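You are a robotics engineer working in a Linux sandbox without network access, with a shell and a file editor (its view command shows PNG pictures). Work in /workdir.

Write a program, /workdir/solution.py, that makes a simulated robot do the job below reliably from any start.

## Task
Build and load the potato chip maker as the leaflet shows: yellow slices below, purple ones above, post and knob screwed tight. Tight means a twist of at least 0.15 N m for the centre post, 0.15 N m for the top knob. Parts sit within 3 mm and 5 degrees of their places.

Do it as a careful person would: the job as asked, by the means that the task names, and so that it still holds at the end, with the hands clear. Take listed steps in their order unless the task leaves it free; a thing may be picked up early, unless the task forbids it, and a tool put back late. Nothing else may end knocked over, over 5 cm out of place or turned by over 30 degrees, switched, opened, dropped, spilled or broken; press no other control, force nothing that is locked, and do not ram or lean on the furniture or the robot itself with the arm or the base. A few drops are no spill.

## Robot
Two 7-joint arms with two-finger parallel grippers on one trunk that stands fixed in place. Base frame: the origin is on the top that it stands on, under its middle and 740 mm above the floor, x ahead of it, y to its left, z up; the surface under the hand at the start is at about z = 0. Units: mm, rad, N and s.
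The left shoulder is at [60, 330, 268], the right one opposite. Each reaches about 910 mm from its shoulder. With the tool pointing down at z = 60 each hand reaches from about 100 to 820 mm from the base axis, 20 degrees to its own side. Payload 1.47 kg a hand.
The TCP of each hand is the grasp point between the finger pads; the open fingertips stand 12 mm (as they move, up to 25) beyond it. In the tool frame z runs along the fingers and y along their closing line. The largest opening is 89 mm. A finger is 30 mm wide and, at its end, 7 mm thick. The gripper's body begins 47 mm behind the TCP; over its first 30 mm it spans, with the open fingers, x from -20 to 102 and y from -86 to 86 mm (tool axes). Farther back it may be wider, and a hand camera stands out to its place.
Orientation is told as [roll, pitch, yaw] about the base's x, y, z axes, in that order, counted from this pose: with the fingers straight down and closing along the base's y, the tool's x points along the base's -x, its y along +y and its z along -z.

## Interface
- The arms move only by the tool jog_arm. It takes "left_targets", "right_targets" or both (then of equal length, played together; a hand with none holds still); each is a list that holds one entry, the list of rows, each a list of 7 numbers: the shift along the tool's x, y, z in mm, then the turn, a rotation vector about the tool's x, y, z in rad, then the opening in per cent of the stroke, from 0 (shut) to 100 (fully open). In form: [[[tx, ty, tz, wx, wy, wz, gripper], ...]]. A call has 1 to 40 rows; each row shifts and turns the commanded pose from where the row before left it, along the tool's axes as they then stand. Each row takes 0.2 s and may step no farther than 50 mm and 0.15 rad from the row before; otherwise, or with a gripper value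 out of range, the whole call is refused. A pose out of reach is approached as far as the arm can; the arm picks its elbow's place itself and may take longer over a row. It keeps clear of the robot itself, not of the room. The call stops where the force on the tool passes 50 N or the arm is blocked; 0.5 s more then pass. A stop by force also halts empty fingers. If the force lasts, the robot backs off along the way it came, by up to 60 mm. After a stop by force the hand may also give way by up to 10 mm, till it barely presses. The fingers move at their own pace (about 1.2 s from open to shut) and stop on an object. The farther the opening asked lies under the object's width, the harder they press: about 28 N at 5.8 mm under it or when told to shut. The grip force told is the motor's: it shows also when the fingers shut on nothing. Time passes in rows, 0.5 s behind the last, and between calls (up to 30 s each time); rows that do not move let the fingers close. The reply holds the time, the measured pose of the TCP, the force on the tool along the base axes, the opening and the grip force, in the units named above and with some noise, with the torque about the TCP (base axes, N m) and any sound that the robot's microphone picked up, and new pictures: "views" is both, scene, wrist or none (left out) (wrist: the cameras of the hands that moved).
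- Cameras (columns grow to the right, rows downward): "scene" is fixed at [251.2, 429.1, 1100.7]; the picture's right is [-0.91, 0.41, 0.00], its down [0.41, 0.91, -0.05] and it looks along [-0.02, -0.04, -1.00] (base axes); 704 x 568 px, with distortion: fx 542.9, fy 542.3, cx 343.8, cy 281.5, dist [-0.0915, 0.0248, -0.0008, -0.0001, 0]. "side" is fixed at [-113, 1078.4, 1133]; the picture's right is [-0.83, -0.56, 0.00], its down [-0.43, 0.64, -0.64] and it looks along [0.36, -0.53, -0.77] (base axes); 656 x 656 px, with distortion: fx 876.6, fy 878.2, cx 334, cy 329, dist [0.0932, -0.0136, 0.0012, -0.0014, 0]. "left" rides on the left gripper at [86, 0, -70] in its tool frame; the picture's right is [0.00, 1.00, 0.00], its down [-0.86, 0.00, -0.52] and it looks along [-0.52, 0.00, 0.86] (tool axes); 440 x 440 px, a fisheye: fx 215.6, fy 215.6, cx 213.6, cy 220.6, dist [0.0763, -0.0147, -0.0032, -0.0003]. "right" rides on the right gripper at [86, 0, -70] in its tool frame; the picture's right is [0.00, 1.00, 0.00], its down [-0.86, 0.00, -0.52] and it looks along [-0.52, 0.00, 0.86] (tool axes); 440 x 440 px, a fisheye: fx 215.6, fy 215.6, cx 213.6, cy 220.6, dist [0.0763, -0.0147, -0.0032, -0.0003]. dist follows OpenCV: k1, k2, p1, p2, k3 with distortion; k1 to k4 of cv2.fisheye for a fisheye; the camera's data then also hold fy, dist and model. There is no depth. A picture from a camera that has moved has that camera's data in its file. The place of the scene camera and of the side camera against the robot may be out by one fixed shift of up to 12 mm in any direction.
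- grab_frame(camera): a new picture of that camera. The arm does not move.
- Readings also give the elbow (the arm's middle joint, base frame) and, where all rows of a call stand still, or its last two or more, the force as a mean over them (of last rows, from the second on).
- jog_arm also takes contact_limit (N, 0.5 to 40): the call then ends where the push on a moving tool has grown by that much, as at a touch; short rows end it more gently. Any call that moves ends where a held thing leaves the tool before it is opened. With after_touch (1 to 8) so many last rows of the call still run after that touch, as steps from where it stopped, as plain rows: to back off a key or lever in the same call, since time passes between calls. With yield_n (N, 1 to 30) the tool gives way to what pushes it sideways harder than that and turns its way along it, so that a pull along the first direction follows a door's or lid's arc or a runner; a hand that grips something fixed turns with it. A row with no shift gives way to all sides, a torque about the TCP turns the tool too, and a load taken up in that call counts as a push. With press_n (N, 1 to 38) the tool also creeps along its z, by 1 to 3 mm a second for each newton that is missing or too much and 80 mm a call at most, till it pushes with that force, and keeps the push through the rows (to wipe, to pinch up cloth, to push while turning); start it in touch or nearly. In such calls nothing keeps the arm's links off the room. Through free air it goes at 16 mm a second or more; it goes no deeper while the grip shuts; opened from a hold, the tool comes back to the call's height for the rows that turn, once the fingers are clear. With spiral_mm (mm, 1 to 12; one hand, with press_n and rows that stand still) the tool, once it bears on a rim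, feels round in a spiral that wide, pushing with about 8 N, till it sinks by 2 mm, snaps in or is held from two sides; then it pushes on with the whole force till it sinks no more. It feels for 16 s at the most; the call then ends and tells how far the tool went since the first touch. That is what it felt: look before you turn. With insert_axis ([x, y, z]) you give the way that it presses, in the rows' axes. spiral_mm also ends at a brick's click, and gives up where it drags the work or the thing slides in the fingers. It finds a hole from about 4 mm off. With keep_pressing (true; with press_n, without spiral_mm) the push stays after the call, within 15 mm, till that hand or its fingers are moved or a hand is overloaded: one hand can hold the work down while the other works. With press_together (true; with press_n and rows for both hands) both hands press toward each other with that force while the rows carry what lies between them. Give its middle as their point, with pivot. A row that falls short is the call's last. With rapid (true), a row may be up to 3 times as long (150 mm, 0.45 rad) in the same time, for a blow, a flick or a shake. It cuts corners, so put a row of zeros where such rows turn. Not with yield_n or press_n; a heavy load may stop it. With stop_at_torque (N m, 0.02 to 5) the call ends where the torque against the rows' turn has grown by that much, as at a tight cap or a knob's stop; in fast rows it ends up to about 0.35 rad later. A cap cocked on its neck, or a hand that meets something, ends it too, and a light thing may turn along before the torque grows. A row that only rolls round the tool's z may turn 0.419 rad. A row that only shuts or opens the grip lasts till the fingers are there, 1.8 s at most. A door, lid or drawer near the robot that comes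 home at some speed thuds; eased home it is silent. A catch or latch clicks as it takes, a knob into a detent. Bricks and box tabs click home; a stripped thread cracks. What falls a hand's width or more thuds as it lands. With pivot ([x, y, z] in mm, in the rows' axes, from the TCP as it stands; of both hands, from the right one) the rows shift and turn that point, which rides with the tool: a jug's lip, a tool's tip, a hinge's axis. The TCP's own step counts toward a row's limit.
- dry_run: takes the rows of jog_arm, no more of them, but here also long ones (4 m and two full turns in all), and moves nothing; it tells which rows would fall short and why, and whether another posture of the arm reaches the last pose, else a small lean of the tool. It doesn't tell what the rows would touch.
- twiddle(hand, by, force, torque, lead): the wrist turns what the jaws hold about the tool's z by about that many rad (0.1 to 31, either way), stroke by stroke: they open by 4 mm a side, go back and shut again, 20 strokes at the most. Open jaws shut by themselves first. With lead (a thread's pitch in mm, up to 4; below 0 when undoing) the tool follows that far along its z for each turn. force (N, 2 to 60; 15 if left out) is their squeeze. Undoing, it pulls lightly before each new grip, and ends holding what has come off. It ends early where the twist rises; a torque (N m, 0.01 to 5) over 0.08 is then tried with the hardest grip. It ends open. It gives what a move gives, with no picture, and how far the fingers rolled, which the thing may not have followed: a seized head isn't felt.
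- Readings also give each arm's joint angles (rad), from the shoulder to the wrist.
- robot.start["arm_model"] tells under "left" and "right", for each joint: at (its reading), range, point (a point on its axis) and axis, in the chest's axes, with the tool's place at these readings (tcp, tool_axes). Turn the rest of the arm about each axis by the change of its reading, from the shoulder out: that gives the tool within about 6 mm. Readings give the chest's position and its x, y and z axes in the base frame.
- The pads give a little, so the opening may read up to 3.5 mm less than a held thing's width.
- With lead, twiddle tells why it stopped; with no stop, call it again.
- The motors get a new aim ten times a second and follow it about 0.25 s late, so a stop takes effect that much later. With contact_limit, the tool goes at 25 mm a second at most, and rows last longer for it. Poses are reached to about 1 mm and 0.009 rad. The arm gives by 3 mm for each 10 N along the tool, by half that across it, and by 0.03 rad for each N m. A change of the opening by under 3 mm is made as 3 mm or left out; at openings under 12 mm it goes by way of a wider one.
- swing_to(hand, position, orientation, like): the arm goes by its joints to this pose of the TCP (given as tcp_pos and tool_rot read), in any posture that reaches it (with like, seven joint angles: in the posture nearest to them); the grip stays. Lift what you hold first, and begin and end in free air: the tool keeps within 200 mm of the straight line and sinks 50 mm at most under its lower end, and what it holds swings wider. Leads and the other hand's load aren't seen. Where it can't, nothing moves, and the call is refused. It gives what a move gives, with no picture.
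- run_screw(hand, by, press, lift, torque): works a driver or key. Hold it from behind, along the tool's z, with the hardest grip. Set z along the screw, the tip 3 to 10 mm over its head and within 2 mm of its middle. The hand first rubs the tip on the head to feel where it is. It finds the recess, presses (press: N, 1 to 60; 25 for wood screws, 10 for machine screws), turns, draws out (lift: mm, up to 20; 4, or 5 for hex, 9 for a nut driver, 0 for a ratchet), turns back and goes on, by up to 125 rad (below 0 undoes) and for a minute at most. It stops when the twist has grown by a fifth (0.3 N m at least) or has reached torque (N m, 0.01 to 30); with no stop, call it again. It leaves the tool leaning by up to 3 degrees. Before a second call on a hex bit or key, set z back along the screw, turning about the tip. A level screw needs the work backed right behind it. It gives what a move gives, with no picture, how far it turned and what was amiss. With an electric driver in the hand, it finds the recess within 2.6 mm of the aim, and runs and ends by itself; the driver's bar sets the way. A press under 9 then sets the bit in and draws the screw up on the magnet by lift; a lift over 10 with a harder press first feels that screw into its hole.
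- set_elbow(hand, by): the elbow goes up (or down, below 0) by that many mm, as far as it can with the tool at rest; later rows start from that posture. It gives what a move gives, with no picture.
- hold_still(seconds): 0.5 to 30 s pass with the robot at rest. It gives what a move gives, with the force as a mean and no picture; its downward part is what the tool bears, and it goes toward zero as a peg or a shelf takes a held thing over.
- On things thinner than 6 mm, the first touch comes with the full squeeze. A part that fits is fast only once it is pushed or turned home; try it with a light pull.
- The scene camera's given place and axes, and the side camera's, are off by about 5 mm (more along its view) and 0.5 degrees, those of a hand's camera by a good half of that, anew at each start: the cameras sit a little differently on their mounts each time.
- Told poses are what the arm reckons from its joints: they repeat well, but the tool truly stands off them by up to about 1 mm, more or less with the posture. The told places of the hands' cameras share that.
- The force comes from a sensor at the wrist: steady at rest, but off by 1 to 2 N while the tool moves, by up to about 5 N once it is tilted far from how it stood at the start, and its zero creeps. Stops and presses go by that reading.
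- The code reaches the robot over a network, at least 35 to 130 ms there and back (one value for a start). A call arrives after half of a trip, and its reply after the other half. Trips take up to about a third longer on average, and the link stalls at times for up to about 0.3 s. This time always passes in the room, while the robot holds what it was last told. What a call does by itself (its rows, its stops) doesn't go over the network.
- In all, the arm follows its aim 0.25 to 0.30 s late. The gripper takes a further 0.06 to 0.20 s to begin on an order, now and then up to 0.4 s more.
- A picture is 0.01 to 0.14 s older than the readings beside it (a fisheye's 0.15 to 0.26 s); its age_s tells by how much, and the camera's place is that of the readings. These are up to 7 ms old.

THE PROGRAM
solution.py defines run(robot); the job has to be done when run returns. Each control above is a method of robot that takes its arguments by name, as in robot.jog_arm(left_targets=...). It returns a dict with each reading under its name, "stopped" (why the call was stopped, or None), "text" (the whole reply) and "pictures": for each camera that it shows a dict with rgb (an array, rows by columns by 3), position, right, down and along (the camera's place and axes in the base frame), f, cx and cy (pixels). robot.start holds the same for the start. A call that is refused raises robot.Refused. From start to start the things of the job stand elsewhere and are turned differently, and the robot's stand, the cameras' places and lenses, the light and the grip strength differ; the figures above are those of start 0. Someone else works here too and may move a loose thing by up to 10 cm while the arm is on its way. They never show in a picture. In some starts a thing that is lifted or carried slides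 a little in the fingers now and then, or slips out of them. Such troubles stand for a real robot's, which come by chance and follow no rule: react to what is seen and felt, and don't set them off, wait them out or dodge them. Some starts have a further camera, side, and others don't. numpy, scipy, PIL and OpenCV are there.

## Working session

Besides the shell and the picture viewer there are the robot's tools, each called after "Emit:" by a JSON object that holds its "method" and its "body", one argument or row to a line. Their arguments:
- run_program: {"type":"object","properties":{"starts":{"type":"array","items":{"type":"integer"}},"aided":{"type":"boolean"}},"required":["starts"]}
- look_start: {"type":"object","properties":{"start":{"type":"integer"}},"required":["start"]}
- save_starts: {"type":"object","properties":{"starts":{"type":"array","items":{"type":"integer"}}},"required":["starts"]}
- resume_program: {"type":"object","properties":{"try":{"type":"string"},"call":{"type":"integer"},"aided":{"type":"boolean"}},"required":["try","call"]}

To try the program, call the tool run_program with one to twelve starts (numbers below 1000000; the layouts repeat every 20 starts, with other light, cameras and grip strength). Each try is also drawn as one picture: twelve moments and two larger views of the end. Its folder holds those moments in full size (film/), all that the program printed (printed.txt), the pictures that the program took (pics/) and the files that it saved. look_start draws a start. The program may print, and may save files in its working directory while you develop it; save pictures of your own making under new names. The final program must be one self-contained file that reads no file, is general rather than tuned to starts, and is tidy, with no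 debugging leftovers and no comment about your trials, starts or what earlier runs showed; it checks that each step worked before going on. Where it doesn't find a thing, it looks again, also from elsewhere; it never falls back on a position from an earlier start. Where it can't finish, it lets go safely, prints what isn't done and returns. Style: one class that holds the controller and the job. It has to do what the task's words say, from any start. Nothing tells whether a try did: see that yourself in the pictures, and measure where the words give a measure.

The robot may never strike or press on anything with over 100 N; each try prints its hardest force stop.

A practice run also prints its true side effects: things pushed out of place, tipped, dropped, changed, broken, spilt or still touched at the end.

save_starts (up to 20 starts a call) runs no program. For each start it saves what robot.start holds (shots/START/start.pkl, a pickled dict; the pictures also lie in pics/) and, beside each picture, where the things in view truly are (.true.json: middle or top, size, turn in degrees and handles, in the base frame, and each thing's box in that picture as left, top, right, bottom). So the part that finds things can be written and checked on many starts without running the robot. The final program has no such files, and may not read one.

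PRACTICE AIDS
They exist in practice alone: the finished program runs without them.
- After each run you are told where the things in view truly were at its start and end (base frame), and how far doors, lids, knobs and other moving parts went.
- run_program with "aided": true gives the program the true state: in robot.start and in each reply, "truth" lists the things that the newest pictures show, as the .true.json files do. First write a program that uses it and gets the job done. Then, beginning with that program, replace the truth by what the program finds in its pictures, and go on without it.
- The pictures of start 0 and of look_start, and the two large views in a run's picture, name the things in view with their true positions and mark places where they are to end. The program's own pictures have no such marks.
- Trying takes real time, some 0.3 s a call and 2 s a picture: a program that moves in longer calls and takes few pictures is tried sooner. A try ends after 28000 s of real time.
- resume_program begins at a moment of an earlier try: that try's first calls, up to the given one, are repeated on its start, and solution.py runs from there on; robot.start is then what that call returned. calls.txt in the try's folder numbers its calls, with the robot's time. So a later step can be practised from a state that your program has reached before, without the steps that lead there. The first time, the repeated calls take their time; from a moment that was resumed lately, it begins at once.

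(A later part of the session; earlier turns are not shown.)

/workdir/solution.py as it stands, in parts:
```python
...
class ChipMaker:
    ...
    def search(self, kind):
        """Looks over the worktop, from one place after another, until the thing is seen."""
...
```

```bash
cd /workdir; sed -n 1020,1520p solution.py
```

```text
    def see_ring(self, view):
        """Refines where the dish is, and how the uppermost ring on it is turned."""
        tier = len(self.rings) - 1
        seen = fit_ring(view, self.on_axis(RING_Z[tier], self.rings[tier]), [3, 3, 0.3, 0.002, 0.002, 0.05],
                        hub=tier >= len(self.gaps), filled=self.filled[tier], colour=COLOURS[tier])
        if seen.match < 0.4:
            del self.known["dish"]
            raise RuntimeError("the ring is not where it was put")
        self.known["dish"] = upright(at_height(seen.pose[0], 0))
        self.rings[tier] = bearing(seen.pose[1][:, 0])

    def survey_ring(self, tier):
        """Sees which slots of a ring are filled; gives those whose slices lean."""
        view = self.overlook(self.on_axis(RING_Z[tier] + 135)[0], 75)
        self.see_ring(view)
        leans = {k: slice_lean(view, self.slot(tier, k), COLOURS[tier]) for k in range(6)}
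        self.filled[tier] = {k for k, lean in leans.items() if lean is not None}
        return [k for k in self.filled[tier] if abs(leans[k]) > 0.05]

    def survey_rack(self):
        """Sees which slice stands in which slot of the rack."""
        self.stock = {}
        for _ in range(2):
            view = self.overlook(at_height(self.place("rack")[0], TRAVEL_Z), -20, ("left",))
            if self.confirm([view], "rack"):
                break
        self.stock = slices_in(view, self.known["rack"])

    # ------------------------------------------------------------ holding

    def holds(self, hand, width):
        """Whether the fingers rest on something that wide; the force of a light pinch tells too little."""
        pressing = self.opening[hand] > 0 or self.state[hand + "_gripper_force"] > 3
        return pressing and max(width - 5.5, 0.8) < self.width(hand) < width + 2

    def check_hold(self, seen=True):
        held = self.held
        if held and not (seen and self.holds(held.hand, held.width)):
            self.held, self.lost[held.kind] = None, self.tool(held.hand)[0]
            raise RuntimeError(f"the {name_of(held.kind)} slipped out of the fingers")

    def take_hold(self, hand, kind, pose, width):
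        """Checks that the closed fingers have a thing, and notes how it sits in them."""
        if not self.holds(hand, width):
            raise RuntimeError(f"the fingers missed the {name_of(kind)}")
        self.lost.pop(kind, None)
        position, axes = compose(invert(self.tool(hand)), pose)
        self.held = SimpleNamespace(hand=hand, kind=kind, width=width, pose=(position * [1, 0, 1], axes),
                                    origin=self.held.origin if self.held else pose)

    def grab(self, hand, kind, pose, grasp):
        """From above a thing: goes down round it, grips it and lifts it."""
        self.settle(hand, raised(grasp, 30))
        if self.feel(hand, grasp, 5) > 2.5:
            raise RuntimeError(f"the fingers met something on their way round the {name_of(kind)}")
        self.set_fingers(hand, 0.0)
        self.take_hold(hand, kind, pose, GRIPS[kind].width)
        self.rise(hand, 35)

    def let_go(self):
        held, self.held = self.held, None
        self.set_fingers(held.hand, max(GRIPS[held.kind].opening, held.width + 4))
        self.rise(held.hand, GRIPS[held.kind].hover + 5)

    def carrying(self, pose):
        """The tool pose that brings the held thing to a pose."""
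        return compose(pose, invert(self.held.pose))

    def inspect_hold(self, view):
        """Sees whether the held part has shifted in the fingers, then masks it in the view."""
        held, tool = self.held, self.tool(self.held.hand)
        before = compose(tool, held.pose)
        if held.kind == "ring":
            seen, bodies = fit_ring(view, before, [2, 2, 3, 0.03, 0.03, 0.05]), [cylinder(RING_R + 2, 0, SLOT_H)]
        else:
            pads = compose(tool, upright(PADS))
            inner = compose(invert(pads), before)
            outline, bodies = placed(solid_outline(held.kind), inner), SOLIDS[held.kind][1]
            seen = best(fit([view], outline, raised(pads, -drop), [2, 0.2, 2, 0.01, 0.05, 0], (8, 5, 3, 2))
                        for drop in (0, 6, 12))
            seen.pose = compose(seen.pose, inner)
        gripped = GRIPS[held.kind].at * UP
        shift, turn = apply(seen.pose, gripped) - apply(before, gripped), turn_between(before[1], seen.pose[1])
        self.check_hold(seen.match > 0.3 or self.opening[held.hand] == 0)
        if seen.match > 0.55:
            shifted = np.linalg.norm(shift) > 2.5 or flat(turn) > 0.06
            held.pose = compose(invert(tool), seen.pose) if shifted else spun(held.pose, turn[2])
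        for body in bodies:
            paint(view, view.free, apply(compose(tool, held.pose), body), 0)

    def take(self, kind, goal):
        """Picks up a standing part in a way that can bring it to a goal."""
        grip, pose = GRIPS[kind], self.place(kind)

        def arrival(hand):
            costs = self.strain(hand, grasps(kind, goal)).reshape(len(grip.leans), -1)
            return np.repeat(costs.min(1), len(grip.turns))

        hand, index = self.easiest(grasps(kind, pose), extra=arrival)
        self.opening[hand] = grip.opening
        views = []
        if kind != "ring":
            asides = [raised(grasps(kind, spun(pose, turn))[index], 110) for turn in (-1.5, 1.5, -0.7, 0.7, 0)]
            self.go(hand, asides[self.easiest(asides, (hand,), lambda _: [0, 0, 3, 3, 9])[1]])
            views.append(self.look(hand))
        self.go(hand, raised(grasps(kind, pose)[index], grip.hover))
        if not self.confirm(views + [self.look(hand)], kind):
            raise RuntimeError(f"the {kind} was moved")
        pose = self.known.pop(kind)
        self.grab(hand, kind, pose, grasps(kind, pose)[index])

    def take_slice(self, colour):
        """Takes the next slice from the rack, or strikes it off the stock if it is not in its slot."""
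        hand, rack = "left", self.place("rack")
        k = max((k for k in self.stock if self.stock[k] == colour), key=lambda k: compose(rack, RACK_SLOTS[k])[0][0])
        pose = compose(rack, RACK_SLOTS[k])
        _, index = self.easiest(grasps(colour, pose), (hand,))
        aside = compose(pose, upright([0, 50 * np.sign(pose[1][0, 1]), 35]))
        self.opening[hand] = SLICE_GRIP.opening
        self.go(hand, grasps(colour, aside)[index])
        view = self.look(hand)
        if not self.confirm([view], "rack"):
            raise RuntimeError("the rack was moved")
        pose = compose(self.known["rack"], RACK_SLOTS[k])
        seen = fit([view], slotted_outline(colour), pose, [2, 1, 0.3, 0.01, 0, 0.02], (6, 4, 3, 2))
        del self.stock[k]
        if seen.match > 0.3:
            pose = at_height(seen.pose[0], RACK_SLICE_Z), pose[1]
            self.grab(hand, colour, pose, grasps(colour, pose)[index])

    def put_back(self):
        """Lowers the held thing where it was picked up, and lets go once it rests."""
        if self.held:
            hand, origin = self.held.hand, self.held.origin
            poses = [self.carrying(origin)] + [(origin[0], tool_axes(yaw)) for yaw in ALL_ROUND]
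            pose = poses[self.easiest(poses, (hand,), lambda _: [0] + [6] * len(ALL_ROUND))[1]]
            self.go(hand, raised(pose, 80))
            self.lower(hand, raised(pose, -3), 4, 3.0)
            self.let_go()

    # ------------------------------------------------------------ fetching what has fallen

    def standing(self):
        """The bodies of the slices in their slots, and of the post and knob on their threads."""
        things = [(colour, compose(self.place("rack"), RACK_SLOTS[k])) for k, colour in self.stock.items()]
        things += [(COLOURS[tier], self.slot(tier, k)) for tier in (0, 1) for k in self.filled[tier]]
        things += [(kind, self.on_axis(SEAT_Z[kind])) for kind in self.gaps]
        return [apply(pose, body) for kind, pose in things for body in SOLIDS[kind][1]]

    def clutter(self):
        """Points on all that is known to stand on the worktop."""
        points = self.standing() + [apply(self.on_axis(0), circle(DISH_RIM * UP, DISH_R - 1, 200)[0])]
        if "rack" in self.known:
            points.append(apply(self.known["rack"], sheet(*RACK_HALF, RACK_H)))
        for tier in range(len(self.rings)):
            points += [apply(self.slot(tier, k), sheet(26, 5, SLOT_H - PLATE_H - SLICE_R)) for k in range(6)]
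            points += [apply(self.on_axis(RING_Z[tier]), circle(UP, radius, 150)[0]) for radius in range(76, 15, -6)]
        return np.vstack(points)

    def rests(self, body):
        """Whether there is something for a body to rest on, as there is not for one printed on the leaflet."""
        lowest = body[np.argmin(body[:, 2])]
        on_rack = "rack" in self.known and all(np.abs(apply(invert(self.known["rack"]), lowest))[:2] - 20 < RACK_HALF)
        return lowest[2] < 9 or on_rack or flat(lowest - self.on_axis(0)[0]) < DISH_R + 20

    def find_stray(self, kind):
        """Looks from all sides, first where it went missing, for a thing in any pose."""
        dish = self.on_axis(0)[0]
        first, places = self.lost.get(kind, dish), [np.array([300.0, y, 0]) for y in dish[1] + LOOKOUTS]
        nearest = np.clip(first, places[0] - [40, 0, 0], places[-1] + [100, 0, 0])
        for near in [nearest, *sorted(places, key=lambda at: flat(at - first))]:
            poses = [(at_height(near, TRAVEL_Z), tool_axes(yaw + 0.2 * self.tries)) for yaw in ALL_ROUND]
            hand, index = self.easiest(poses, extra=lambda one: flat(near - SHOULDER[one]) / 300 + (one in self.parked))
            self.opening[hand] = STROKE
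            views = []
            for pose in (poses[(index + turn) % 12] for turn in (-3, 0, 3)):
                if np.isfinite(self.strain(hand, [pose])[0]):
                    self.go(hand, pose)
                    views.append(self.look(hand))
            for view, body in itertools.product(views, self.standing()):
                paint(view, view.free, swollen(body, 2.0), 0)
            if kind == "ring":
                seats = [self.on_axis(z)[0] for z in RING_Z[:len(self.rings)]]
                fits = [one for z in (3, 18, 40, RING_Z[1]) for one in find_rings(views, near + z * UP, 190, 0.15)
                        if all(np.linalg.norm(one.pose[0] - seat) > 15 for seat in seats)]
                fits = sorted(best_first(fits, 0.4, 0.6), key=lambda one: flat(one.pose[0] - first))
            else:
                fits = find_fallen(views, kind, near, 190)
            fits = [one for one in fits if kind == "ring" or self.rests(apply(one.pose, SOLIDS[kind][1][0]))]
            if fits:
                self.lost[kind] = fits[0].pose[0]
                return fits[0].pose, views
        raise RuntimeError(f"the {name_of(kind)} is nowhere to be seen")

    def pick_up(self, kind, pose, views):
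        """Picks up a fallen thing: a slice by its faces or else its rim, a post or knob by its foot."""
        clutter, options = self.clutter(), fallen_grasps(kind, pose)

        def cost(thing, tool, width):
            above, beside = (in_the_way(raised(tool, by), max(width + 6, 22), clutter) for by in (30, 0))
            return np.inf if above else 2 * np.sqrt(beside) + width / 10 + 2 * (thing[1][:, 2] @ tool[1][:, 0] > 0.3)

        costs = np.array([cost(*option) for option in options])
        hand, index = self.easiest([tool for _, tool, _ in options], extra=lambda one: costs + (one in self.parked))
        thing, tool, width = options[index]
        self.opening[hand] = max(width + 6, 22)
        self.go(hand, raised(tool, 45))
        seen = fit([*views, self.look(hand)], solid_outline(kind), thing, [3, 3, 3, 0, 0, 0])
        thing, tool = seen.pose, (tool[0] + seen.pose[0] - thing[0], tool[1])
        if width == SLICE_T:
            self.grab(hand, kind, thing, tool)
            return
        self.settle(hand, raised(tool, 35))
        if self.feel(hand, raised(tool, 8), 3) < 2:
            self.settle(hand, raised(tool, 8))
        left = self.feel(hand, raised(tool, -5), 3, 1.0)
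        if left > max(7, 6 + self.tries):
            raise RuntimeError(f"the fingers met something on their way round the {name_of(kind)}")
        if kind in COLOURS:
            self.pinch_rim(hand)
        else:
            self.set_fingers(hand, 0.0)
        self.take_hold(hand, kind, thing, width)
        self.rise(hand, 45)
        self.inspect_hold(self.look(hand))

    def pinch_rim(self, hand):
        """Closes on a slice's rim, a little more each time, since a firm squeeze there spoils it."""
        self.rise(hand, tip_length(2 * SLICE_R - 2) - tip_length(self.width(hand)))
        for opening in 2 * SLICE_R - np.arange(1.8, 6, 0.5):
            forces = []
            for _ in range(3):
                self.set_fingers(hand, opening)
                forces.append(self.state[hand + "_gripper_force"])
            if np.mean(forces) > 1.4:
                return
            self.set_fingers(hand, 2 * SLICE_R + 3)
        raise RuntimeError("the fingers missed the slice's rim")

    def hand_over(self):
        """Passes a thing that is held sideways to the other hand, which takes it by its top."""
        giver, kind, top = self.held.hand, self.held.kind, self.held.pose[1][:, 2]
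        if top[2] < -0.6:
            return
        taker, lean = OTHER[giver], np.arctan2(top[0], -top[2]) / 2
        axes = tool_axes(bearing(SHOULDER[taker] - SHOULDER[giver]) + np.pi * (lean > 0), lean)
        self.go(giver, (MEETING - axes @ self.held.pose[0], axes))
        self.inspect_hold(self.look(giver))
        thing = compose(self.tool(giver), self.held.pose)
        options = [backed(grasp, 10 * (kind == "knob")) for grasp in grasps(kind, thing, (0,))]
        grasp = options[self.easiest(options, (taker,), lambda _: [4 * axes[2, 0] for _, axes in options])[1]]
        self.unpark(taker)
        self.set_fingers(taker, GRIPS[kind].opening)
        self.swing(taker, backed(grasp, GRIPS[kind].hover + 25))
        self.settle(taker, backed(grasp, 30))
        self.feel(taker, grasp, 3)
        if np.linalg.norm(self.tool(taker)[0] - grasp[0]) > 4:
            raise RuntimeError(f"the fingers met something on their way round the {name_of(kind)}")
        self.set_fingers(taker, 0.0)
        self.take_hold(taker, kind, thing, GRIPS[kind].width)
        self.set_fingers(giver, self.width(giver) + 16)
        self.move(giver, backed(self.tool(giver), 80), 20.0)

    def fetch(self, kind, goal):
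        """Gets hold of a part by its top, wherever it stands or lies."""
        if not self.held and kind in self.lost:
            pose, views = self.find_stray(kind)
            if slant(pose[1][:, 2]) < 0.6:
                self.known[kind] = pose if kind == "ring" else upright(pose[0])
                del self.lost[kind]
            elif slant(pose[1][:, 2]) < 2.2:
                self.pick_up(kind, pose, views)
            else:
                raise RuntimeError(f"the {kind} lies upside down")
        if not self.held:
            self.take(kind, goal)
        self.hand_over()

    # ------------------------------------------------------------ assembling

    def slip_on(self, height, yaws, depth, gap):
        """Lowers the held part over the stud that stands out by depth, to within a gap of a height."""
        hand = self.held.hand
        for nudge in NUDGES:
            tools = [self.carrying(self.on_axis(height + depth + 23, yaw)) for yaw in yaws]
            index = self.easiest(tools, (hand,))[1]
            self.go(hand, tools[index])
            view = self.look(hand)
            self.inspect_hold(view)
            if self.held.kind == "knob":
                self.see_ring(view)
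            elif not self.confirm([view], "dish"):
                raise RuntimeError("the dish was moved")
            seat = self.carrying(compose(self.on_axis(height, yaws[index]), upright(nudge)))
            self.settle(hand, raised(seat, depth + 3))
            left = self.lower(hand, raised(seat, -1), 4, depth / 12) - 1
            if left < gap + 2.5:
                self.let_go()
                return yaws[index]
            self.rise(hand, max(depth - left, 0) + 10)
        raise RuntimeError(f"the {self.held.kind} does not go onto its stud")

    def put_ring(self, tier):
        """Puts a ring on its stud; the upper one with its slots above those of the lower one."""
        if len(self.rings) == tier:
            yaw = self.rings[0] + KNOB_DRAG if tier else bearing(self.on_axis(0)[0] - SHOULDER["left"]) + SIXTH / 2
            self.fetch("ring", self.on_axis(RING_Z[tier], yaw))
            self.rings.append(self.slip_on(RING_Z[tier], yaw + np.arange(6) * SIXTH, STUD_H, 0.0))
        self.survey_ring(tier)
        if tier and abs(wrap(self.rings[1] - self.rings[0] - KNOB_DRAG, SIXTH)) > 0.035 and self.tries < 4:
            self.known["ring"] = self.on_axis(RING_Z[1], self.rings.pop())
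            raise RuntimeError("the upper ring has turned on its stud")

    def reach_slot(self, hand, tier, k):
        """Goes above a ring's slot and looks; gives the view and the grasp of a slice in that slot."""
        tools = grasps(COLOURS[tier], self.slot(tier, k), SLICE_GRIP.leans[:5])
        index = self.easiest(tools, (hand,))[1]
        self.go(hand, raised(tools[index], 50))
        view = self.look(hand)
        self.see_ring(view)
        return view, grasps(COLOURS[tier], self.slot(tier, k))[index]

    def put_slice(self, tier):
        """Stands the held slice in an empty slot, on the side of its arm if that goes."""
        hand = self.held.hand
        empty = sorted(set(range(6)) - self.filled[tier], key=lambda k: flat(self.slot(tier, k)[0] - SHOULDER[hand]))
        k = empty[self.tries // 2 % len(empty)]
        view, grasp = self.reach_slot(hand, tier, k)
        tool = self.tool(hand)
        middle = held_middle(view, tool, apply(tool, self.held.pose[0]), COLOURS[tier])
        seat = self.slot(tier, k)[0] - grasp[1] @ apply(invert(tool), middle), grasp[1]
        self.settle(hand, raised(seat, 17))
        left = self.lower(hand, seat, 3, 2.0)
        if left > min(6 + self.tries, 10):
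            raise RuntimeError("the slice did not go into its slot")
        self.let_go()
        self.filled[tier].add(k)

    def straighten(self, tier, k):
        """Pinches a slice that leans in its slot upright."""
        hand = "left"
        self.opening[hand] = SLICE_GRIP.opening
        grasp = raised(self.reach_slot(hand, tier, k)[1], 4)
        self.settle(hand, raised(grasp, 22))
        if self.feel(hand, grasp, 3) < 3:
            self.settle(hand, grasp)
            self.set_fingers(hand, 0.0)
            self.set_fingers(hand, SLICE_GRIP.opening)
        self.rise(hand, 50)

    def load(self, tier):
        """Sees to it that an upright slice of its colour stands in each slot of a ring."""
        colour, leaning = COLOURS[tier], []
        if not self.held:
            leaning = self.survey_ring(tier)
        if not self.held and len(self.filled[tier]) < 6:
            self.survey_rack()
        while empty := 6 - len(self.filled[tier]):
            stocked = list(self.stock.values()).count(colour)
            if self.held:
                self.hand_over()
                self.put_slice(tier)
                if empty == 1:
                    leaning = self.survey_full(tier)
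            elif stocked >= empty or stocked and self.tries > 2:
                self.take_slice(colour)
            else:
                self.pick_up(colour, *self.find_stray(colour))
        for _ in range(3):
            for k in leaning:
                self.straighten(tier, k)
            leaning = leaning and self.survey_full(tier)

    def survey_full(self, tier):
        leaning = self.survey_ring(tier)
        if len(self.filled[tier]) < 6:
            raise RuntimeError(f"a {COLOURS[tier]} slice is not in its slot")
        return leaning

    def see_on_thread(self, hand, kind):
        """From above: where the foot of the post or knob is on the dish's axis."""
        view = self.look(hand)
        if not self.confirm([view], "dish"):
            raise RuntimeError("the dish was moved")
        seen = best(fit([view], solid_outline(kind), self.on_axis(SEAT_Z[kind] + gap), [0.3, 0.3, 3, 0.005, 0.005, 0])
                    for gap in (0, THREAD[kind]))
        if seen.match < 0.5:
            if self.tries > 1 and self.gaps[kind] == THREAD[kind]:
                del self.gaps[kind]
                self.lost[kind] = seen.pose[0]
            raise RuntimeError(f"the {kind} is not on its thread")
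        return seen.pose[0]

    def straddle(self, hand, kind, yaw):
        """Puts the open fingers round the post or knob; gives its foot, seen close up from two sides."""
        def grasp(foot, turn):
            return raised(grasps(kind, upright(foot, turn))[0], 3)

        self.opening[hand] = GRIPS[kind].opening
        self.go(hand, grasp(self.on_axis(SEAT_Z[kind] + GRIPS[kind].hover + 6)[0], yaw - np.pi / 2))
        foot = at_height(self.see_on_thread(hand, kind), SEAT_Z[kind] + self.gaps[kind])
        if self.feel(hand, grasp(foot, yaw - np.pi / 2), 5) > 2.5:
            raise RuntimeError(f"the fingers met something on their way round the {kind}")
        for turn in (yaw - np.pi / 2, yaw):
            self.move(hand, grasp(foot, turn))
            seen = fit([self.look(hand)], solid_outline(kind), upright(foot, turn), [2, 2, 2, 0, 0, 0])
            across = heading(turn + np.pi / 2)
            foot = foot + across * (across @ (seen.pose[0] - foot))
        return foot

    def screw_on(self, kind):
        """Sets the post or knob on its thread, and turns it until two grips running find it tight."""
        if kind not in self.gaps:
            self.fetch(kind, self.on_axis(SEAT_Z[kind]))
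            self.slip_on(SEAT_Z[kind], ALL_ROUND, STUD_H - HUB_H, THREAD[kind])
            self.gaps[kind] = THREAD[kind]
        hand, _ = self.easiest(grasps(kind, self.on_axis(SEAT_Z[kind]), (0,)))
        yaw = bearing(self.on_axis(0)[0] - SHOULDER[hand]) - np.pi / 2
        middle, stops = self.straddle(hand, kind, yaw), 0
        for _ in range(24):
            self.settle(hand, grasps(kind, upright(at_height(middle, SEAT_Z[kind] + self.gaps[kind]), yaw))[0])
            self.set_fingers(hand, 0.0)
            if not self.holds(hand, GRIPS[kind].width):
                raise RuntimeError(f"the fingers missed the {kind}")
            # Near the seat: slowly, and pressing harder, so that the dish does not turn along.
            near, before = stops or self.gaps[kind] < PITCH[kind] * 0.75, self.tool(hand)
            rolls = [0] * 4 + [0.025 if stops else 0.055] * 36 if near else [np.pi / 20] * 20
            stopped = self.jog(hand, np.outer(rolls, np.eye(6)[5]), press_n=9 if near else 3, stop_at_torque=TIGHT)
            rolled = wrap(turn_between(before[1], self.tool(hand)[1])[2] - 2) + 2
            middle = (apply(before, PADS) + apply(self.tool(hand), PADS)) / 2
            self.gaps[kind] = max(self.gaps[kind] - PITCH[kind] * rolled / (2 * np.pi), 0.0)
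            self.set_fingers(hand, GRIPS[kind].width + 10)
            stops = stops + 1 if stopped and "torque" in stopped else 0
            if stops == 2:
                break
            self.jog(hand, [[0, 0, -8, 0, 0, 0]] + [[0, 0, 0, 0, 0, -rolled / 8]] * 8)
        self.rise(hand, GRIPS[kind].hover)
        self.gaps[kind] = max(self.see_on_thread(hand, kind)[2] - SEAT_Z[kind], 0.0)
        if stops < 2 or self.gaps[kind] > 2.6:
            raise RuntimeError(f"the {kind} is not tight on its seat")

    # ------------------------------------------------------------ the whole job

    def back_off(self):
        """After a setback: frees the fingers that carry nothing, and draws the hands back."""
        for hand in HANDS:
            tool, carries = self.tool(hand), self.held and self.held.hand == hand
            if not carries and self.opening[hand] < self.width(hand) - 1:
                self.set_fingers(hand, self.width(hand) + 8)
            if tool[0][2] < TRAVEL_Z - 5:
                self.rise(hand, 50)
            elif not carries and slant(-tool[1][:, 2]) > 0.5:
                self.move(hand, backed(tool, 80), 20.0)
            elif len(self.barred[hand]) > 1 and hand not in self.parked:
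                self.travel(hand, HOME[hand])

    def attempt(self, step, *arguments):
        """Tries a step until it works or keeps failing without progress; tells whether it worked."""
        self.failures.clear()
        while True:
            try:
                step(*arguments)
                return True
            except (RuntimeError, self.robot.Refused) as trouble:
                print(f"Setback: {trouble}.")
                with suppress(RuntimeError, self.robot.Refused):
                    self.back_off()
                self.failures[sum(map(len, self.filled))] += 1
                if self.tries > 6:
                    return False

    def plan(self):
        return [("calibrating the left camera", self.calibrate, "left"),
                ("calibrating the right camera", self.calibrate, "right"),
                ("putting the lower ring on", self.put_ring, 0),
                ("loading the yellow slices", self.load, 0),
                ("screwing the centre post tight", self.screw_on, "post"),
                ("checking the yellow slices", self.load, 0),
                ("putting the upper ring on", self.put_ring, 1),
                ("screwing the top knob tight", self.screw_on, "knob"),
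                ("loading the purple slices", self.load, 1)]

    def run(self):
        """Does the steps in their order; ends with empty hands clear of the work, whatever happens."""
        steps = self.plan()
        try:
            while steps and self.attempt(*steps[0][1:]):
                steps.pop(0)
        finally:
            self.attempt(self.put_back)
            for hand in HANDS:
                self.attempt(self.park, hand)
            if steps:
                print(f"Not done: {', '.join(name for name, _, _ in steps)}.")


def run(robot):
    ChipMaker(robot).run()
```

```bash
cd /workdir; python3 - <<'E'
import ast,re,collections
t=open('solution.py').read()
tree=ast.parse(t)
words=collections.Counter(re.findall(r'[A-Za-z_]\w*',t))
names=set()
for n in ast.walk(tree):
    if isinstance(n,(ast.FunctionDef,ast.ClassDef)): names.add(n.name)
    if isinstance(n,ast.Name) and isinstance(n.ctx,ast.Store): names.add(n.id)
    if isinstance(n,ast.arg): names.add(n.arg)
    if isinstance(n,ast.alias): names.add((n.asname or n.name))
print('used once:',[n for n in names if words[n]<2])
# unused locals / args per function
for f in ast.walk(tree):
    if isinstance(f,ast.FunctionDef):
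        st={n.id for n in ast.walk(f) if isinstance(n,ast.Name) and isinstance(n.ctx,ast.Store)}|{a.arg for a in f.args.args}
        ld={n.id for n in ast.walk(f) if isinstance(n,ast.Name) and isinstance(n.ctx,ast.Load)}
        u=[x for x in st-ld if not x.startswith('_') and x!='self']
        if u: print(f.name,u)
print([w for w in ('open','truth','pickle','imwrite','savez','sleep') if re.search(r'\b'+w+r'\s*[\(\[\"]',t)])
E
md5sum solution.py; cp solution.py dev/final_v1.py
```

```text
used once: ['__init__', '_eye']
[]
8b6fde5799435111d8bcfcb79fc3838d  solution.py
```

Emit:
{"method": "run_program", "body": {
  "starts": [300,301,302,303,304,305,306,307,308,309]
}}

```text
start 300: the program ran to its end; ended at 816 s after 546 calls; force stops 0; side effects: none; picture: runs/032_start300/film.png
truly, at the start (base frame, mm): drip dish middle [322.0, 311.0, 21.0], turned 58.0 degrees; slotted ring middle [239.0, -54.0, 13.0], turned -89.0 degrees; yellow potato slice middle [214.0, 578.0, 28.0], turned -93.0 degrees; yellow potato slice middle [258.0, 576.0, 28.0], turned -93.0 degrees; yellow potato slice middle [302.0, 574.0, 28.0], turned -93.0 degrees; yellow potato slice middle [345.0, 571.0, 28.0], turned -93.0 degrees; yellow potato slice middle [389.0, 569.0, 28.0], turned -93.0 degrees; yellow potato slice middle [433.0, 567.0, 28.0], turned -93.0 degrees; slotted ring middle [389.0, 37.0, 13.0], turned -89.0 degrees; purple potato slice middle [218.0, 658.0, 28.0], turned -93.0 degrees; purple potato slice middle [262.0, 656.0, 28.0], turned -93.0 degrees; purple potato slice middle [306.0, 654.0, 28.0], turned -93.0 degrees; purple potato slice middle [350.0, 651.0, 28.0], turned -93.0 degrees; purple potato slice middle [394.0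, 649.0, 28.0], turned -93.0 degrees; purple potato slice middle [438.0, 646.0, 28.0], turned -93.0 degrees; centre post middle [405.0, -93.0, 49.0], turned 91.0 degrees
truly, at the end (base frame, mm): drip dish middle [321.0, 312.0, 21.0], turned 59.0 degrees; slotted ring middle [322.0, 312.0, 19.0], turned -32.0 degrees; yellow potato slice middle [366.0, 285.0, 35.0], turned 148.0 degrees; yellow potato slice middle [366.0, 336.0, 35.0], turned -152.0 degrees; yellow potato slice middle [321.0, 261.0, 35.0], turned 88.0 degrees; yellow potato slice middle [324.0, 362.0, 35.0], turned -92.0 degrees; yellow potato slice middle [278.0, 288.0, 35.0], turned -152.0 degrees; yellow potato slice middle [281.0, 337.0, 35.0], turned 148.0 degrees; slotted ring middle [321.0, 312.0, 95.0], turned -30.0 degrees; purple potato slice middle [366.0, 287.0, 111.0], turned 150.0 degrees; purple potato slice middle [365.0, 338.0, 111.0], turned -150.0 degrees; purple potato slice middle [322.0, 262.0, 111.0], turned 90.0 degrees; purple potato slice middle [322.0, 362.0, 111.0], turned -90.0 degrees; purple potato slice middle [278.0, 288.0, 111.0], turned -150.0 degrees; purple potato slice middle [280.0, 337.0, 111.0], turned 150.0 degrees; centre post middle [321.0, 312.0, 72.0], turned 142.0 degrees

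start 301: the program ran to its end; ended at 831 s after 521 calls; force stops 0; side effects: none; picture: runs/032_start301/film.png
truly, at the start (base frame, mm): drip dish middle [347.0, 353.0, 21.0], turned 86.0 degrees; slotted ring middle [247.0, -131.0, 13.0], turned -84.0 degrees; yellow potato slice middle [212.0, 646.0, 28.0], turned -104.0 degrees; yellow potato slice middle [255.0, 636.0, 28.0], turned -104.0 degrees; yellow potato slice middle [298.0, 625.0, 28.0], turned -104.0 degrees; yellow potato slice middle [340.0, 614.0, 28.0], turned -104.0 degrees; yellow potato slice middle [383.0, 603.0, 28.0], turned -104.0 degrees; yellow potato slice middle [426.0, 593.0, 28.0], turned -104.0 degrees; slotted ring middle [387.0, -26.0, 13.0], turned -84.0 degrees; purple potato slice middle [232.0, 724.0, 28.0], turned -104.0 degrees; purple potato slice middle [275.0, 713.0, 28.0], turned -104.0 degrees; purple potato slice middle [317.0, 703.0, 28.0], turned -104.0 degrees; purple potato slice middle [360.0, 692.0, 28.0], turned -104.0 degrees; purple potato slice middle [403.0, 681.0, 28.0], turned -104.0 degrees; purple potato slice middle [445.0, 670.0, 28.0], turned -104.0 degrees; centre post middle [415.0, -154.0, 49.0], turned 96.0 degrees
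truly, at the end (base frame, mm): drip dish middle [346.0, 353.0, 21.0], turned 85.0 degrees; slotted ring middle [347.0, 353.0, 19.0], turned -25.0 degrees; yellow potato slice middle [393.0, 332.0, 35.0], turned 154.0 degrees; yellow potato slice middle [388.0, 382.0, 35.0], turned -146.0 degrees; yellow potato slice middle [343.0, 403.0, 35.0], turned -86.0 degrees; yellow potato slice middle [351.0, 303.0, 35.0], turned 94.0 degrees; yellow potato slice middle [303.0, 374.0, 35.0], turned 154.0 degrees; yellow potato slice middle [306.0, 325.0, 35.0], turned -146.0 degrees; slotted ring middle [347.0, 354.0, 95.0], turned -30.0 degrees; purple potato slice middle [391.0, 379.0, 111.0], turned -150.0 degrees; purple potato slice middle [390.0, 329.0, 111.0], turned 149.0 degrees; purple potato slice middle [347.0, 404.0, 111.0], turned -91.0 degrees; purple potato slice middle [347.0, 303.0, 111.0], turned 89.0 degrees; purple potato slice middle [304.0, 379.0, 111.0], turned 149.0 degrees; purple potato slice middle [303.0, 330.0, 111.0], turned -151.0 degrees; centre post middle [346.0, 353.0, 72.0], turned 146.0 degrees

start 302: the program ran to its end; ended at 915 s after 579 calls; force stops 0; side effects: none; picture: runs/032_start302/film.png
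truly, at the start (base frame, mm): drip dish middle [326.0, -33.0, 21.0], turned -166.0 degrees; slotted ring middle [243.0, -446.0, 13.0], turned -79.0 degrees; yellow potato slice middle [217.0, 248.0, 28.0], turned -85.0 degrees; yellow potato slice middle [261.0, 252.0, 28.0], turned -85.0 degrees; yellow potato slice middle [305.0, 256.0, 28.0], turned -85.0 degrees; yellow potato slice middle [349.0, 259.0, 28.0], turned -85.0 degrees; yellow potato slice middle [393.0, 263.0, 28.0], turned -85.0 degrees; yellow potato slice middle [437.0, 267.0, 28.0], turned -85.0 degrees; slotted ring middle [373.0, -329.0, 13.0], turned -79.0 degrees; purple potato slice middle [211.0, 328.0, 28.0], turned -85.0 degrees; purple potato slice middle [254.0, 332.0, 28.0], turned -85.0 degrees; purple potato slice middle [298.0, 335.0, 28.0], turned -85.0 degrees; purple potato slice middle [342.0, 339.0, 28.0], turned -85.0 degrees; purple potato slice middle [386.0, 343.0, 28.0], turned -85.0 degrees; purple potato slice middle [430.0, 346.0, 28.0], turned -85.0 degrees; centre post middle [412.0, -453.0, 49.0], turned 101.0 degrees
truly, at the end (base frame, mm): drip dish middle [326.0, -33.0, 21.0], turned -166.0 degrees; slotted ring middle [327.0, -32.0, 19.0], turned 36.0 degrees; yellow potato slice middle [373.0, -52.0, 35.0], turned -24.0 degrees; yellow potato slice middle [332.0, -80.0, 35.0], turned -84.0 degrees; yellow potato slice middle [366.0, -3.0, 35.0], turned 36.0 degrees; yellow potato slice middle [286.0, -63.0, 35.0], turned 36.0 degrees; yellow potato slice middle [322.0, 18.0, 35.0], turned -85.0 degrees; yellow potato slice middle [281.0, -12.0, 35.0], turned -24.0 degrees; slotted ring middle [325.0, -33.0, 95.0], turned -21.0 degrees; purple potato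 slice middle [333.0, -83.0, 111.0], turned 99.0 degrees; purple potato slice middle [372.0, -51.0, 111.0], turned -22.0 degrees; purple potato slice middle [285.0, -65.0, 111.0], turned 38.0 degrees; purple potato slice middle [364.0, -1.0, 111.0], turned 38.0 degrees; purple potato slice middle [279.0, -14.0, 111.0], turned -22.0 degrees; purple potato slice middle [318.0, 19.0, 111.0], turned -81.0 degrees; centre post middle [326.0, -33.0, 72.0], turned -177.0 degrees
Setback: the purple slice slipped out of the fingers.

start 303: the program ran to its end; ended at 798 s after 527 calls; force stops 0; side effects: none; picture: runs/032_start303/film.png
truly, at the start (base frame, mm): drip dish middle [284.0, 331.0, 21.0], turned -132.0 degrees; slotted ring middle [181.0, -161.0, 13.0], turned -89.0 degrees; yellow potato slice middle [178.0, 624.0, 28.0], turned -96.0 degrees; yellow potato slice middle [222.0, 619.0, 28.0], turned -96.0 degrees; yellow potato slice middle [265.0, 615.0, 28.0], turned -96.0 degrees; yellow potato slice middle [309.0, 610.0, 28.0], turned -96.0 degrees; yellow potato slice middle [353.0, 606.0, 28.0], turned -96.0 degrees; yellow potato slice middle [397.0, 601.0, 28.0], turned -96.0 degrees; slotted ring middle [329.0, -68.0, 13.0], turned -89.0 degrees; purple potato slice middle [186.0, 704.0, 28.0], turned -96.0 degrees; purple potato slice middle [230.0, 699.0, 28.0], turned -96.0 degrees; purple potato slice middle [274.0, 694.0, 28.0], turned -96.0 degrees; purple potato slice middle [317.0, 690.0, 28.0], turned -96.0 degrees; purple potato slice middle [361.0, 685.0, 28.0], turned -96.0 degrees; purple potato slice middle [405.0, 681.0, 28.0], turned -96.0 degrees; centre post middle [346.0, -198.0, 49.0], turned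 91.0 degrees
truly, at the end (base frame, mm): drip dish middle [284.0, 332.0, 21.0], turned -134.0 degrees; slotted ring middle [285.0, 332.0, 19.0], turned -31.0 degrees; yellow potato slice middle [329.0, 305.0, 35.0], turned 150.0 degrees; yellow potato slice middle [329.0, 356.0, 35.0], turned -151.0 degrees; yellow potato slice middle [285.0, 281.0, 35.0], turned 89.0 degrees; yellow potato slice middle [286.0, 382.0, 35.0], turned -91.0 degrees; yellow potato slice middle [243.0, 308.0, 35.0], turned -151.0 degrees; yellow potato slice middle [242.0, 360.0, 35.0], turned 148.0 degrees; slotted ring middle [284.0, 332.0, 95.0], turned -29.0 degrees; purple potato slice middle [329.0, 307.0, 111.0], turned 150.0 degrees; purple potato slice middle [328.0, 358.0, 111.0], turned -150.0 degrees; purple potato slice middle [285.0, 282.0, 111.0], turned 90.0 degrees; purple potato slice middle [284.0, 383.0, 111.0], turned -89.0 degrees; purple potato slice middle [242.0, 307.0, 111.0], turned -149.0 degrees; purple potato slice middle [242.0, 355.0, 111.0], turned 151.0 degrees; centre post middle [284.0, 332.0, 72.0], turned 141.0 degrees

start 304: the program ran to its end; ended at 934 s after 560 calls; force stops 0; side effects: none; picture: runs/032_start304/film.png
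truly, at the start (base frame, mm): drip dish middle [342.0, 1.0, 21.0], turned -159.0 degrees; slotted ring middle [269.0, -412.0, 13.0], turned -92.0 degrees; yellow potato slice middle [224.0, 361.0, 28.0], turned -108.0 degrees; yellow potato slice middle [266.0, 347.0, 28.0], turned -108.0 degrees; yellow potato slice middle [308.0, 334.0, 28.0], turned -108.0 degrees; yellow potato slice middle [350.0, 321.0, 28.0], turned -108.0 degrees; yellow potato slice middle [392.0, 307.0, 28.0], turned -108.0 degrees; yellow potato slice middle [433.0, 294.0, 28.0], turned -108.0 degrees; slotted ring middle [422.0, -327.0, 13.0], turned -92.0 degrees; purple potato slice middle [248.0, 437.0, 28.0], turned -108.0 degrees; purple potato slice middle [290.0, 424.0, 28.0], turned -108.0 degrees; purple potato slice middle [332.0, 410.0, 28.0], turned -108.0 degrees; purple potato slice middle [374.0, 397.0, 28.0], turned -108.0 degrees; purple potato slice middle [416.0, 383.0, 28.0], turned -108.0 degrees; purple potato slice middle [458.0, 370.0, 28.0], turned -108.0 degrees; centre post middle [432.0, -458.0, 49.0], turned 88.0 degrees
truly, at the end (base frame, mm): drip dish middle [342.0, 0.0, 21.0], turned -159.0 degrees; slotted ring middle [343.0, 1.0, 95.0], turned -17.0 degrees; yellow potato slice middle [388.0, -15.0, 35.0], turned 161.0 degrees; yellow potato slice middle [351.0, -47.0, 35.0], turned 100.0 degrees; yellow potato slice middle [380.0, 34.0, 35.0], turned -140.0 degrees; yellow potato slice middle [304.0, -32.0, 35.0], turned 41.0 degrees; yellow potato slice middle [333.0, 49.0, 35.0], turned 101.0 degrees; yellow potato slice middle [296.0, 17.0, 35.0], turned 160.0 degrees; slotted ring middle [342.0, 1.0, 19.0], turned -19.0 degrees; purple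 potato slice middle [353.0, -47.0, 111.0], turned 103.0 degrees; purple potato slice middle [391.0, -14.0, 111.0], turned 162.0 degrees; purple potato slice middle [306.0, -34.0, 111.0], turned 42.0 degrees; purple potato slice middle [380.0, 35.0, 111.0], turned -138.0 degrees; purple potato slice middle [296.0, 15.0, 111.0], turned 163.0 degrees; purple potato slice middle [333.0, 48.0, 111.0], turned 103.0 degrees; centre post middle [342.0, 0.0, 72.0], turned 170.0 degrees

start 305: the program ran to its end; ended at 901 s after 593 calls; force stops 0; side effects: none; picture: runs/032_start305/film.png
truly, at the start (base frame, mm): drip dish middle [281.0, 147.0, 21.0], turned 54.0 degrees; slotted ring middle [234.0, -209.0, 13.0], turned -93.0 degrees; yellow potato slice middle [173.0, 512.0, 28.0], turned -98.0 degrees; yellow potato slice middle [217.0, 506.0, 28.0], turned -98.0 degrees; yellow potato slice middle [260.0, 500.0, 28.0], turned -98.0 degrees; yellow potato slice middle [304.0, 494.0, 28.0], turned -98.0 degrees; yellow potato slice middle [348.0, 488.0, 28.0], turned -98.0 degrees; yellow potato slice middle [391.0, 482.0, 28.0], turned -98.0 degrees; slotted ring middle [390.0, -128.0, 13.0], turned -93.0 degrees; purple potato slice middle [184.0, 591.0, 28.0], turned -98.0 degrees; purple potato slice middle [228.0, 585.0, 28.0], turned -98.0 degrees; purple potato slice middle [271.0, 579.0, 28.0], turned -98.0 degrees; purple potato slice middle [315.0, 573.0, 28.0], turned -98.0 degrees; purple potato slice middle [358.0, 567.0, 28.0], turned -98.0 degrees; purple potato slice middle [402.0, 561.0, 28.0], turned -98.0 degrees; centre post middle [397.0, -259.0, 49.0], turned 87.0 degrees
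truly, at the end (base frame, mm): drip dish middle [281.0, 148.0, 21.0], turned 55.0 degrees; slotted ring middle [282.0, 147.0, 95.0], turned -67.0 degrees; yellow potato slice middle [303.0, 104.0, 35.0], turned 114.0 degrees; yellow potato slice middle [332.0, 141.0, 35.0], turned 173.0 degrees; yellow potato slice middle [312.0, 186.0, 35.0], turned -127.0 degrees; yellow potato slice middle [252.0, 107.0, 35.0], turned 52.0 degrees; yellow potato slice middle [234.0, 154.0, 35.0], turned 173.0 degrees; yellow potato slice middle [264.0, 192.0, 35.0], turned 112.0 degrees; slotted ring middle [282.0, 147.0, 19.0], turned -68.0 degrees; purple potato slice middle [301.0, 100.0, 111.0], turned 112.0 degrees; purple potato slice middle [332.0, 140.0, 111.0], turned 172.0 degrees; purple potato slice middle [251.0, 106.0, 111.0], turned 53.0 degrees; purple potato slice middle [313.0, 188.0, 111.0], turned -127.0 degrees; purple potato slice middle [234.0, 153.0, 111.0], turned 172.0 degrees; purple potato slice middle [263.0, 191.0, 111.0], turned 112.0 degrees; centre post middle [281.0, 148.0, 72.0], turned 135.0 degrees
Setback: the yellow slice slipped out of the fingers.
Setback: the knob was moved.

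start 306: the program ran to its end; ended at 938 s after 588 calls; force stops 0; side effects: none; picture: runs/032_start306/film.png
truly, at the start (base frame, mm): drip dish middle [289.0, -122.0, 21.0], turned 165.0 degrees; slotted ring middle [158.0, -586.0, 13.0], turned -104.0 degrees; yellow potato slice middle [190.0, 77.0, 28.0], turned -92.0 degrees; yellow potato slice middle [234.0, 75.0, 28.0], turned -92.0 degrees; yellow potato slice middle [278.0, 74.0, 28.0], turned -92.0 degrees; yellow potato slice middle [322.0, 73.0, 28.0], turned -92.0 degrees; yellow potato slice middle [366.0, 72.0, 28.0], turned -92.0 degrees; yellow potato slice middle [410.0, 71.0, 28.0], turned -92.0 degrees; slotted ring middle [325.0, -535.0, 13.0], turned -104.0 degrees; purple potato slice middle [192.0, 157.0, 28.0], turned -92.0 degrees; purple potato slice middle [236.0, 155.0, 28.0], turned -92.0 degrees; purple potato slice middle [280.0, 154.0, 28.0], turned -92.0 degrees; purple potato slice middle [324.0, 153.0, 28.0], turned -92.0 degrees; purple potato slice middle [368.0, 152.0, 28.0], turned -92.0 degrees; purple potato slice middle [412.0, 151.0, 28.0], turned -92.0 degrees; centre post middle [308.0, -665.0, 49.0], turned 76.0 degrees
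truly, at the end (base frame, mm): drip dish middle [289.0, -122.0, 21.0], turned 166.0 degrees; slotted ring middle [289.0, -122.0, 19.0], turned 28.0 degrees; yellow potato slice middle [287.0, -171.0, 35.0], turned -92.0 degrees; yellow potato slice middle [331.0, -148.0, 35.0], turned -32.0 degrees; yellow potato slice middle [244.0, -146.0, 35.0], turned 28.0 degrees; yellow potato slice middle [331.0, -99.0, 35.0], turned 28.0 degrees; yellow potato slice middle [247.0, -96.0, 35.0], turned -32.0 degrees; yellow potato slice middle [291.0, -72.0, 35.0], turned -92.0 degrees; slotted ring middle [289.0, -122.0, 95.0], turned -32.0 degrees; purple potato slice middle [288.0, -170.0, 111.0], turned -91.0 degrees; purple potato slice middle [330.0, -147.0, 111.0], turned -32.0 degrees; purple potato slice middle [244.0, -146.0, 111.0], turned 28.0 degrees; purple potato slice middle [332.0, -99.0, 111.0], turned 28.0 degrees; purple potato slice middle [246.0, -95.0, 111.0], turned -32.0 degrees; purple potato slice middle [291.0, -71.0, 111.0], turned -92.0 degrees; centre post middle [289.0, -122.0, 72.0], turned 158.0 degrees
Setback: the yellow slice slipped out of the fingers.
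Setback: the yellow slice slipped out of the fingers.

start 307: the program ran to its end; ended at 891 s after 559 calls; force stops 0; side effects: none; picture: runs/032_start307/film.png
truly, at the start (base frame, mm): drip dish middle [338.0, -75.0, 21.0], turned -14.0 degrees; slotted ring middle [259.0, -514.0, 13.0], turned -85.0 degrees; yellow potato slice middle [215.0, 209.0, 28.0], turned -83.0 degrees; yellow potato slice middle [259.0, 215.0, 28.0], turned -83.0 degrees; yellow potato slice middle [302.0, 220.0, 28.0], turned -83.0 degrees; yellow potato slice middle [346.0, 225.0, 28.0], turned -83.0 degrees; yellow potato slice middle [390.0, 231.0, 28.0], turned -83.0 degrees; yellow potato slice middle [433.0, 236.0, 28.0], turned -83.0 degrees; slotted ring middle [401.0, -412.0, 13.0], turned -85.0 degrees; purple potato slice middle [205.0, 288.0, 28.0], turned -83.0 degrees; purple potato slice middle [249.0, 294.0, 28.0], turned -83.0 degrees; purple potato slice middle [292.0, 299.0, 28.0], turned -83.0 degrees; purple potato slice middle [336.0, 305.0, 28.0], turned -83.0 degrees; purple potato slice middle [380.0, 310.0, 28.0], turned -83.0 degrees; purple potato slice middle [423.0, 316.0, 28.0], turned -83.0 degrees; centre post middle [427.0, -540.0, 49.0], turned 95.0 degrees
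truly, at the end (base frame, mm): drip dish middle [338.0, -75.0, 21.0], turned -14.0 degrees; slotted ring middle [338.0, -74.0, 19.0], turned 35.0 degrees; yellow potato slice middle [344.0, -126.0, 35.0], turned -84.0 degrees; yellow potato slice middle [382.0, -95.0, 35.0], turned -25.0 degrees; yellow potato slice middle [297.0, -103.0, 35.0], turned 35.0 degrees; yellow potato slice middle [379.0, -45.0, 35.0], turned 35.0 degrees; yellow potato slice middle [293.0, -54.0, 35.0], turned -25.0 degrees; yellow potato slice middle [333.0, -25.0, 35.0], turned -85.0 degrees; slotted ring middle [338.0, -74.0, 95.0], turned -25.0 degrees; purple potato slice middle [343.0, -125.0, 111.0], turned 96.0 degrees; purple potato slice middle [384.0, -95.0, 111.0], turned -25.0 degrees; purple potato slice middle [297.0, -104.0, 111.0], turned 36.0 degrees; purple potato slice middle [377.0, -46.0, 111.0], turned 36.0 degrees; purple potato slice middle [291.0, -53.0, 111.0], turned -25.0 degrees; purple potato slice middle [333.0, -23.0, 111.0], turned -85.0 degrees; centre post middle [338.0, -75.0, 72.0], turned 149.0 degrees

start 308: the program ran to its end; ended at 2151 s after 1401 calls; force stops 0; side effects: none; picture: runs/032_start308/film.png
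truly, at the start (base frame, mm): drip dish middle [330.0, 0.0, 21.0], turned 86.0 degrees; slotted ring middle [234.0, -375.0, 13.0], turned -87.0 degrees; yellow potato slice middle [245.0, 340.0, 28.0], turned -82.0 degrees; yellow potato slice middle [288.0, 346.0, 28.0], turned -82.0 degrees; yellow potato slice middle [332.0, 352.0, 28.0], turned -82.0 degrees; yellow potato slice middle [376.0, 358.0, 28.0], turned -82.0 degrees; yellow potato slice middle [419.0, 364.0, 28.0], turned -82.0 degrees; yellow potato slice middle [463.0, 370.0, 28.0], turned -82.0 degrees; slotted ring middle [380.0, -278.0, 13.0], turned -87.0 degrees; purple potato slice middle [234.0, 419.0, 28.0], turned -82.0 degrees; purple potato slice middle [278.0, 425.0, 28.0], turned -82.0 degrees; purple potato slice middle [321.0, 431.0, 28.0], turned -82.0 degrees; purple potato slice middle [365.0, 437.0, 28.0], turned -82.0 degrees; purple potato slice middle [408.0, 443.0, 28.0], turned -82.0 degrees; purple potato slice middle [452.0, 449.0, 28.0], turned -82.0 degrees; centre post middle [401.0, -407.0, 49.0], turned 93.0 degrees
truly, at the end (base frame, mm): drip dish middle [330.0, 1.0, 21.0], turned 87.0 degrees; slotted ring middle [330.0, 2.0, 19.0], turned -20.0 degrees; yellow potato slice middle [337.0, -46.0, 35.0], turned 100.0 degrees; yellow potato slice middle [375.0, -15.0, 35.0], turned -20.0 degrees; yellow potato slice middle [293.0, -30.0, 35.0], turned -140.0 degrees; yellow potato slice middle [367.0, 33.0, 35.0], turned 40.0 degrees; yellow potato slice middle [282.0, 19.0, 35.0], turned -20.0 degrees; yellow potato slice middle [321.0, 51.0, 35.0], turned -80.0 degrees; slotted ring middle [330.0, 1.0, 95.0], turned -20.0 degrees; purple potato slice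 middle [340.0, -50.0, 111.0], turned 101.0 degrees; purple potato slice middle [321.0, 49.0, 111.0], turned 101.0 degrees; purple potato slice middle [292.0, -31.0, 111.0], turned 40.0 degrees; purple potato slice middle [369.0, 34.0, 111.0], turned -140.0 degrees; purple potato slice middle [285.0, 18.0, 111.0], turned 160.0 degrees; purple potato slice middle [376.0, -15.0, 111.0], turned 161.0 degrees; centre post middle [330.0, 1.0, 72.0], turned 148.0 degrees
Setback: the purple slice slipped out of the fingers.
Setback: the fingers missed the slice's rim.
Setback: the fingers missed the slice's rim.
Setback: the fingers missed the slice's rim.
Setback: the fingers missed the slice's rim.
Setback: the fingers missed the slice's rim.
Setback: the fingers missed the slice's rim.
Setback: the fingers missed the slice's rim.
Setback: the fingers missed the slice's rim.
Setback: the fingers missed the slice's rim.
Setback: the fingers missed the slice's rim.
Setback: the fingers missed the slice's rim.
Setback: the purple slice slipped out of the fingers.
Setback: stopped (left hand): the held thing left the tool; the commanded pose is now the measured one.
Setback: the fingers missed the purple slice.

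start 309: the program ran to its end; ended at 1147 s after 771 calls; force stops 0; side effects: none; picture: runs/032_start309/film.png
truly, at the start (base frame, mm): drip dish middle [357.0, 194.0, 21.0], turned -19.0 degrees; slotted ring middle [270.0, -244.0, 13.0], turned -100.0 degrees; yellow potato slice middle [225.0, 488.0, 28.0], turned -101.0 degrees; yellow potato slice middle [269.0, 480.0, 28.0], turned -101.0 degrees; yellow potato slice middle [312.0, 471.0, 28.0], turned -101.0 degrees; yellow potato slice middle [355.0, 463.0, 28.0], turned -101.0 degrees; yellow potato slice middle [398.0, 455.0, 28.0], turned -101.0 degrees; yellow potato slice middle [442.0, 447.0, 28.0], turned -101.0 degrees; slotted ring middle [434.0, -182.0, 13.0], turned -100.0 degrees; purple potato slice middle [240.0, 566.0, 28.0], turned -101.0 degrees; purple potato slice middle [284.0, 558.0, 28.0], turned -101.0 degrees; purple potato slice middle [327.0, 550.0, 28.0], turned -101.0 degrees; purple potato slice middle [370.0, 542.0, 28.0], turned -101.0 degrees; purple potato slice middle [413.0, 534.0, 28.0], turned -101.0 degrees; purple potato slice middle [457.0, 525.0, 28.0], turned -101.0 degrees; centre post middle [425.0, -313.0, 49.0], turned 80.0 degrees
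truly, at the end (base frame, mm): drip dish middle [357.0, 194.0, 21.0], turned -19.0 degrees; slotted ring middle [357.0, 193.0, 95.0], turned -54.0 degrees; yellow potato slice middle [387.0, 153.0, 35.0], turned 127.0 degrees; yellow potato slice middle [408.0, 199.0, 35.0], turned -174.0 degrees; yellow potato slice middle [378.0, 241.0, 35.0], turned -114.0 degrees; yellow potato slice middle [338.0, 147.0, 35.0], turned 67.0 degrees; yellow potato slice middle [309.0, 188.0, 35.0], turned -174.0 degrees; yellow potato slice middle [329.0, 233.0, 35.0], turned 126.0 degrees; slotted ring middle [358.0, 194.0, 19.0], turned -54.0 degrees; purple potato slice middle [388.0, 152.0, 111.0], turned 126.0 degrees; purple potato slice middle [407.0, 199.0, 111.0], turned -174.0 degrees; purple potato slice middle [337.0, 149.0, 111.0], turned 66.0 degrees; purple potato slice middle [378.0, 241.0, 111.0], turned -113.0 degrees; purple potato slice middle [308.0, 188.0, 111.0], turned -174.0 degrees; purple potato slice middle [328.0, 232.0, 111.0], turned 126.0 degrees; centre post middle [357.0, 194.0, 72.0], turned 132.0 degrees
Setback: the knob was moved.
Setback: the purple slice slipped out of the fingers.
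Setback: the fingers missed the slice's rim.
Setback: the fingers met something on their way round the purple slice.
Setback: the fingers missed the slice's rim.
```

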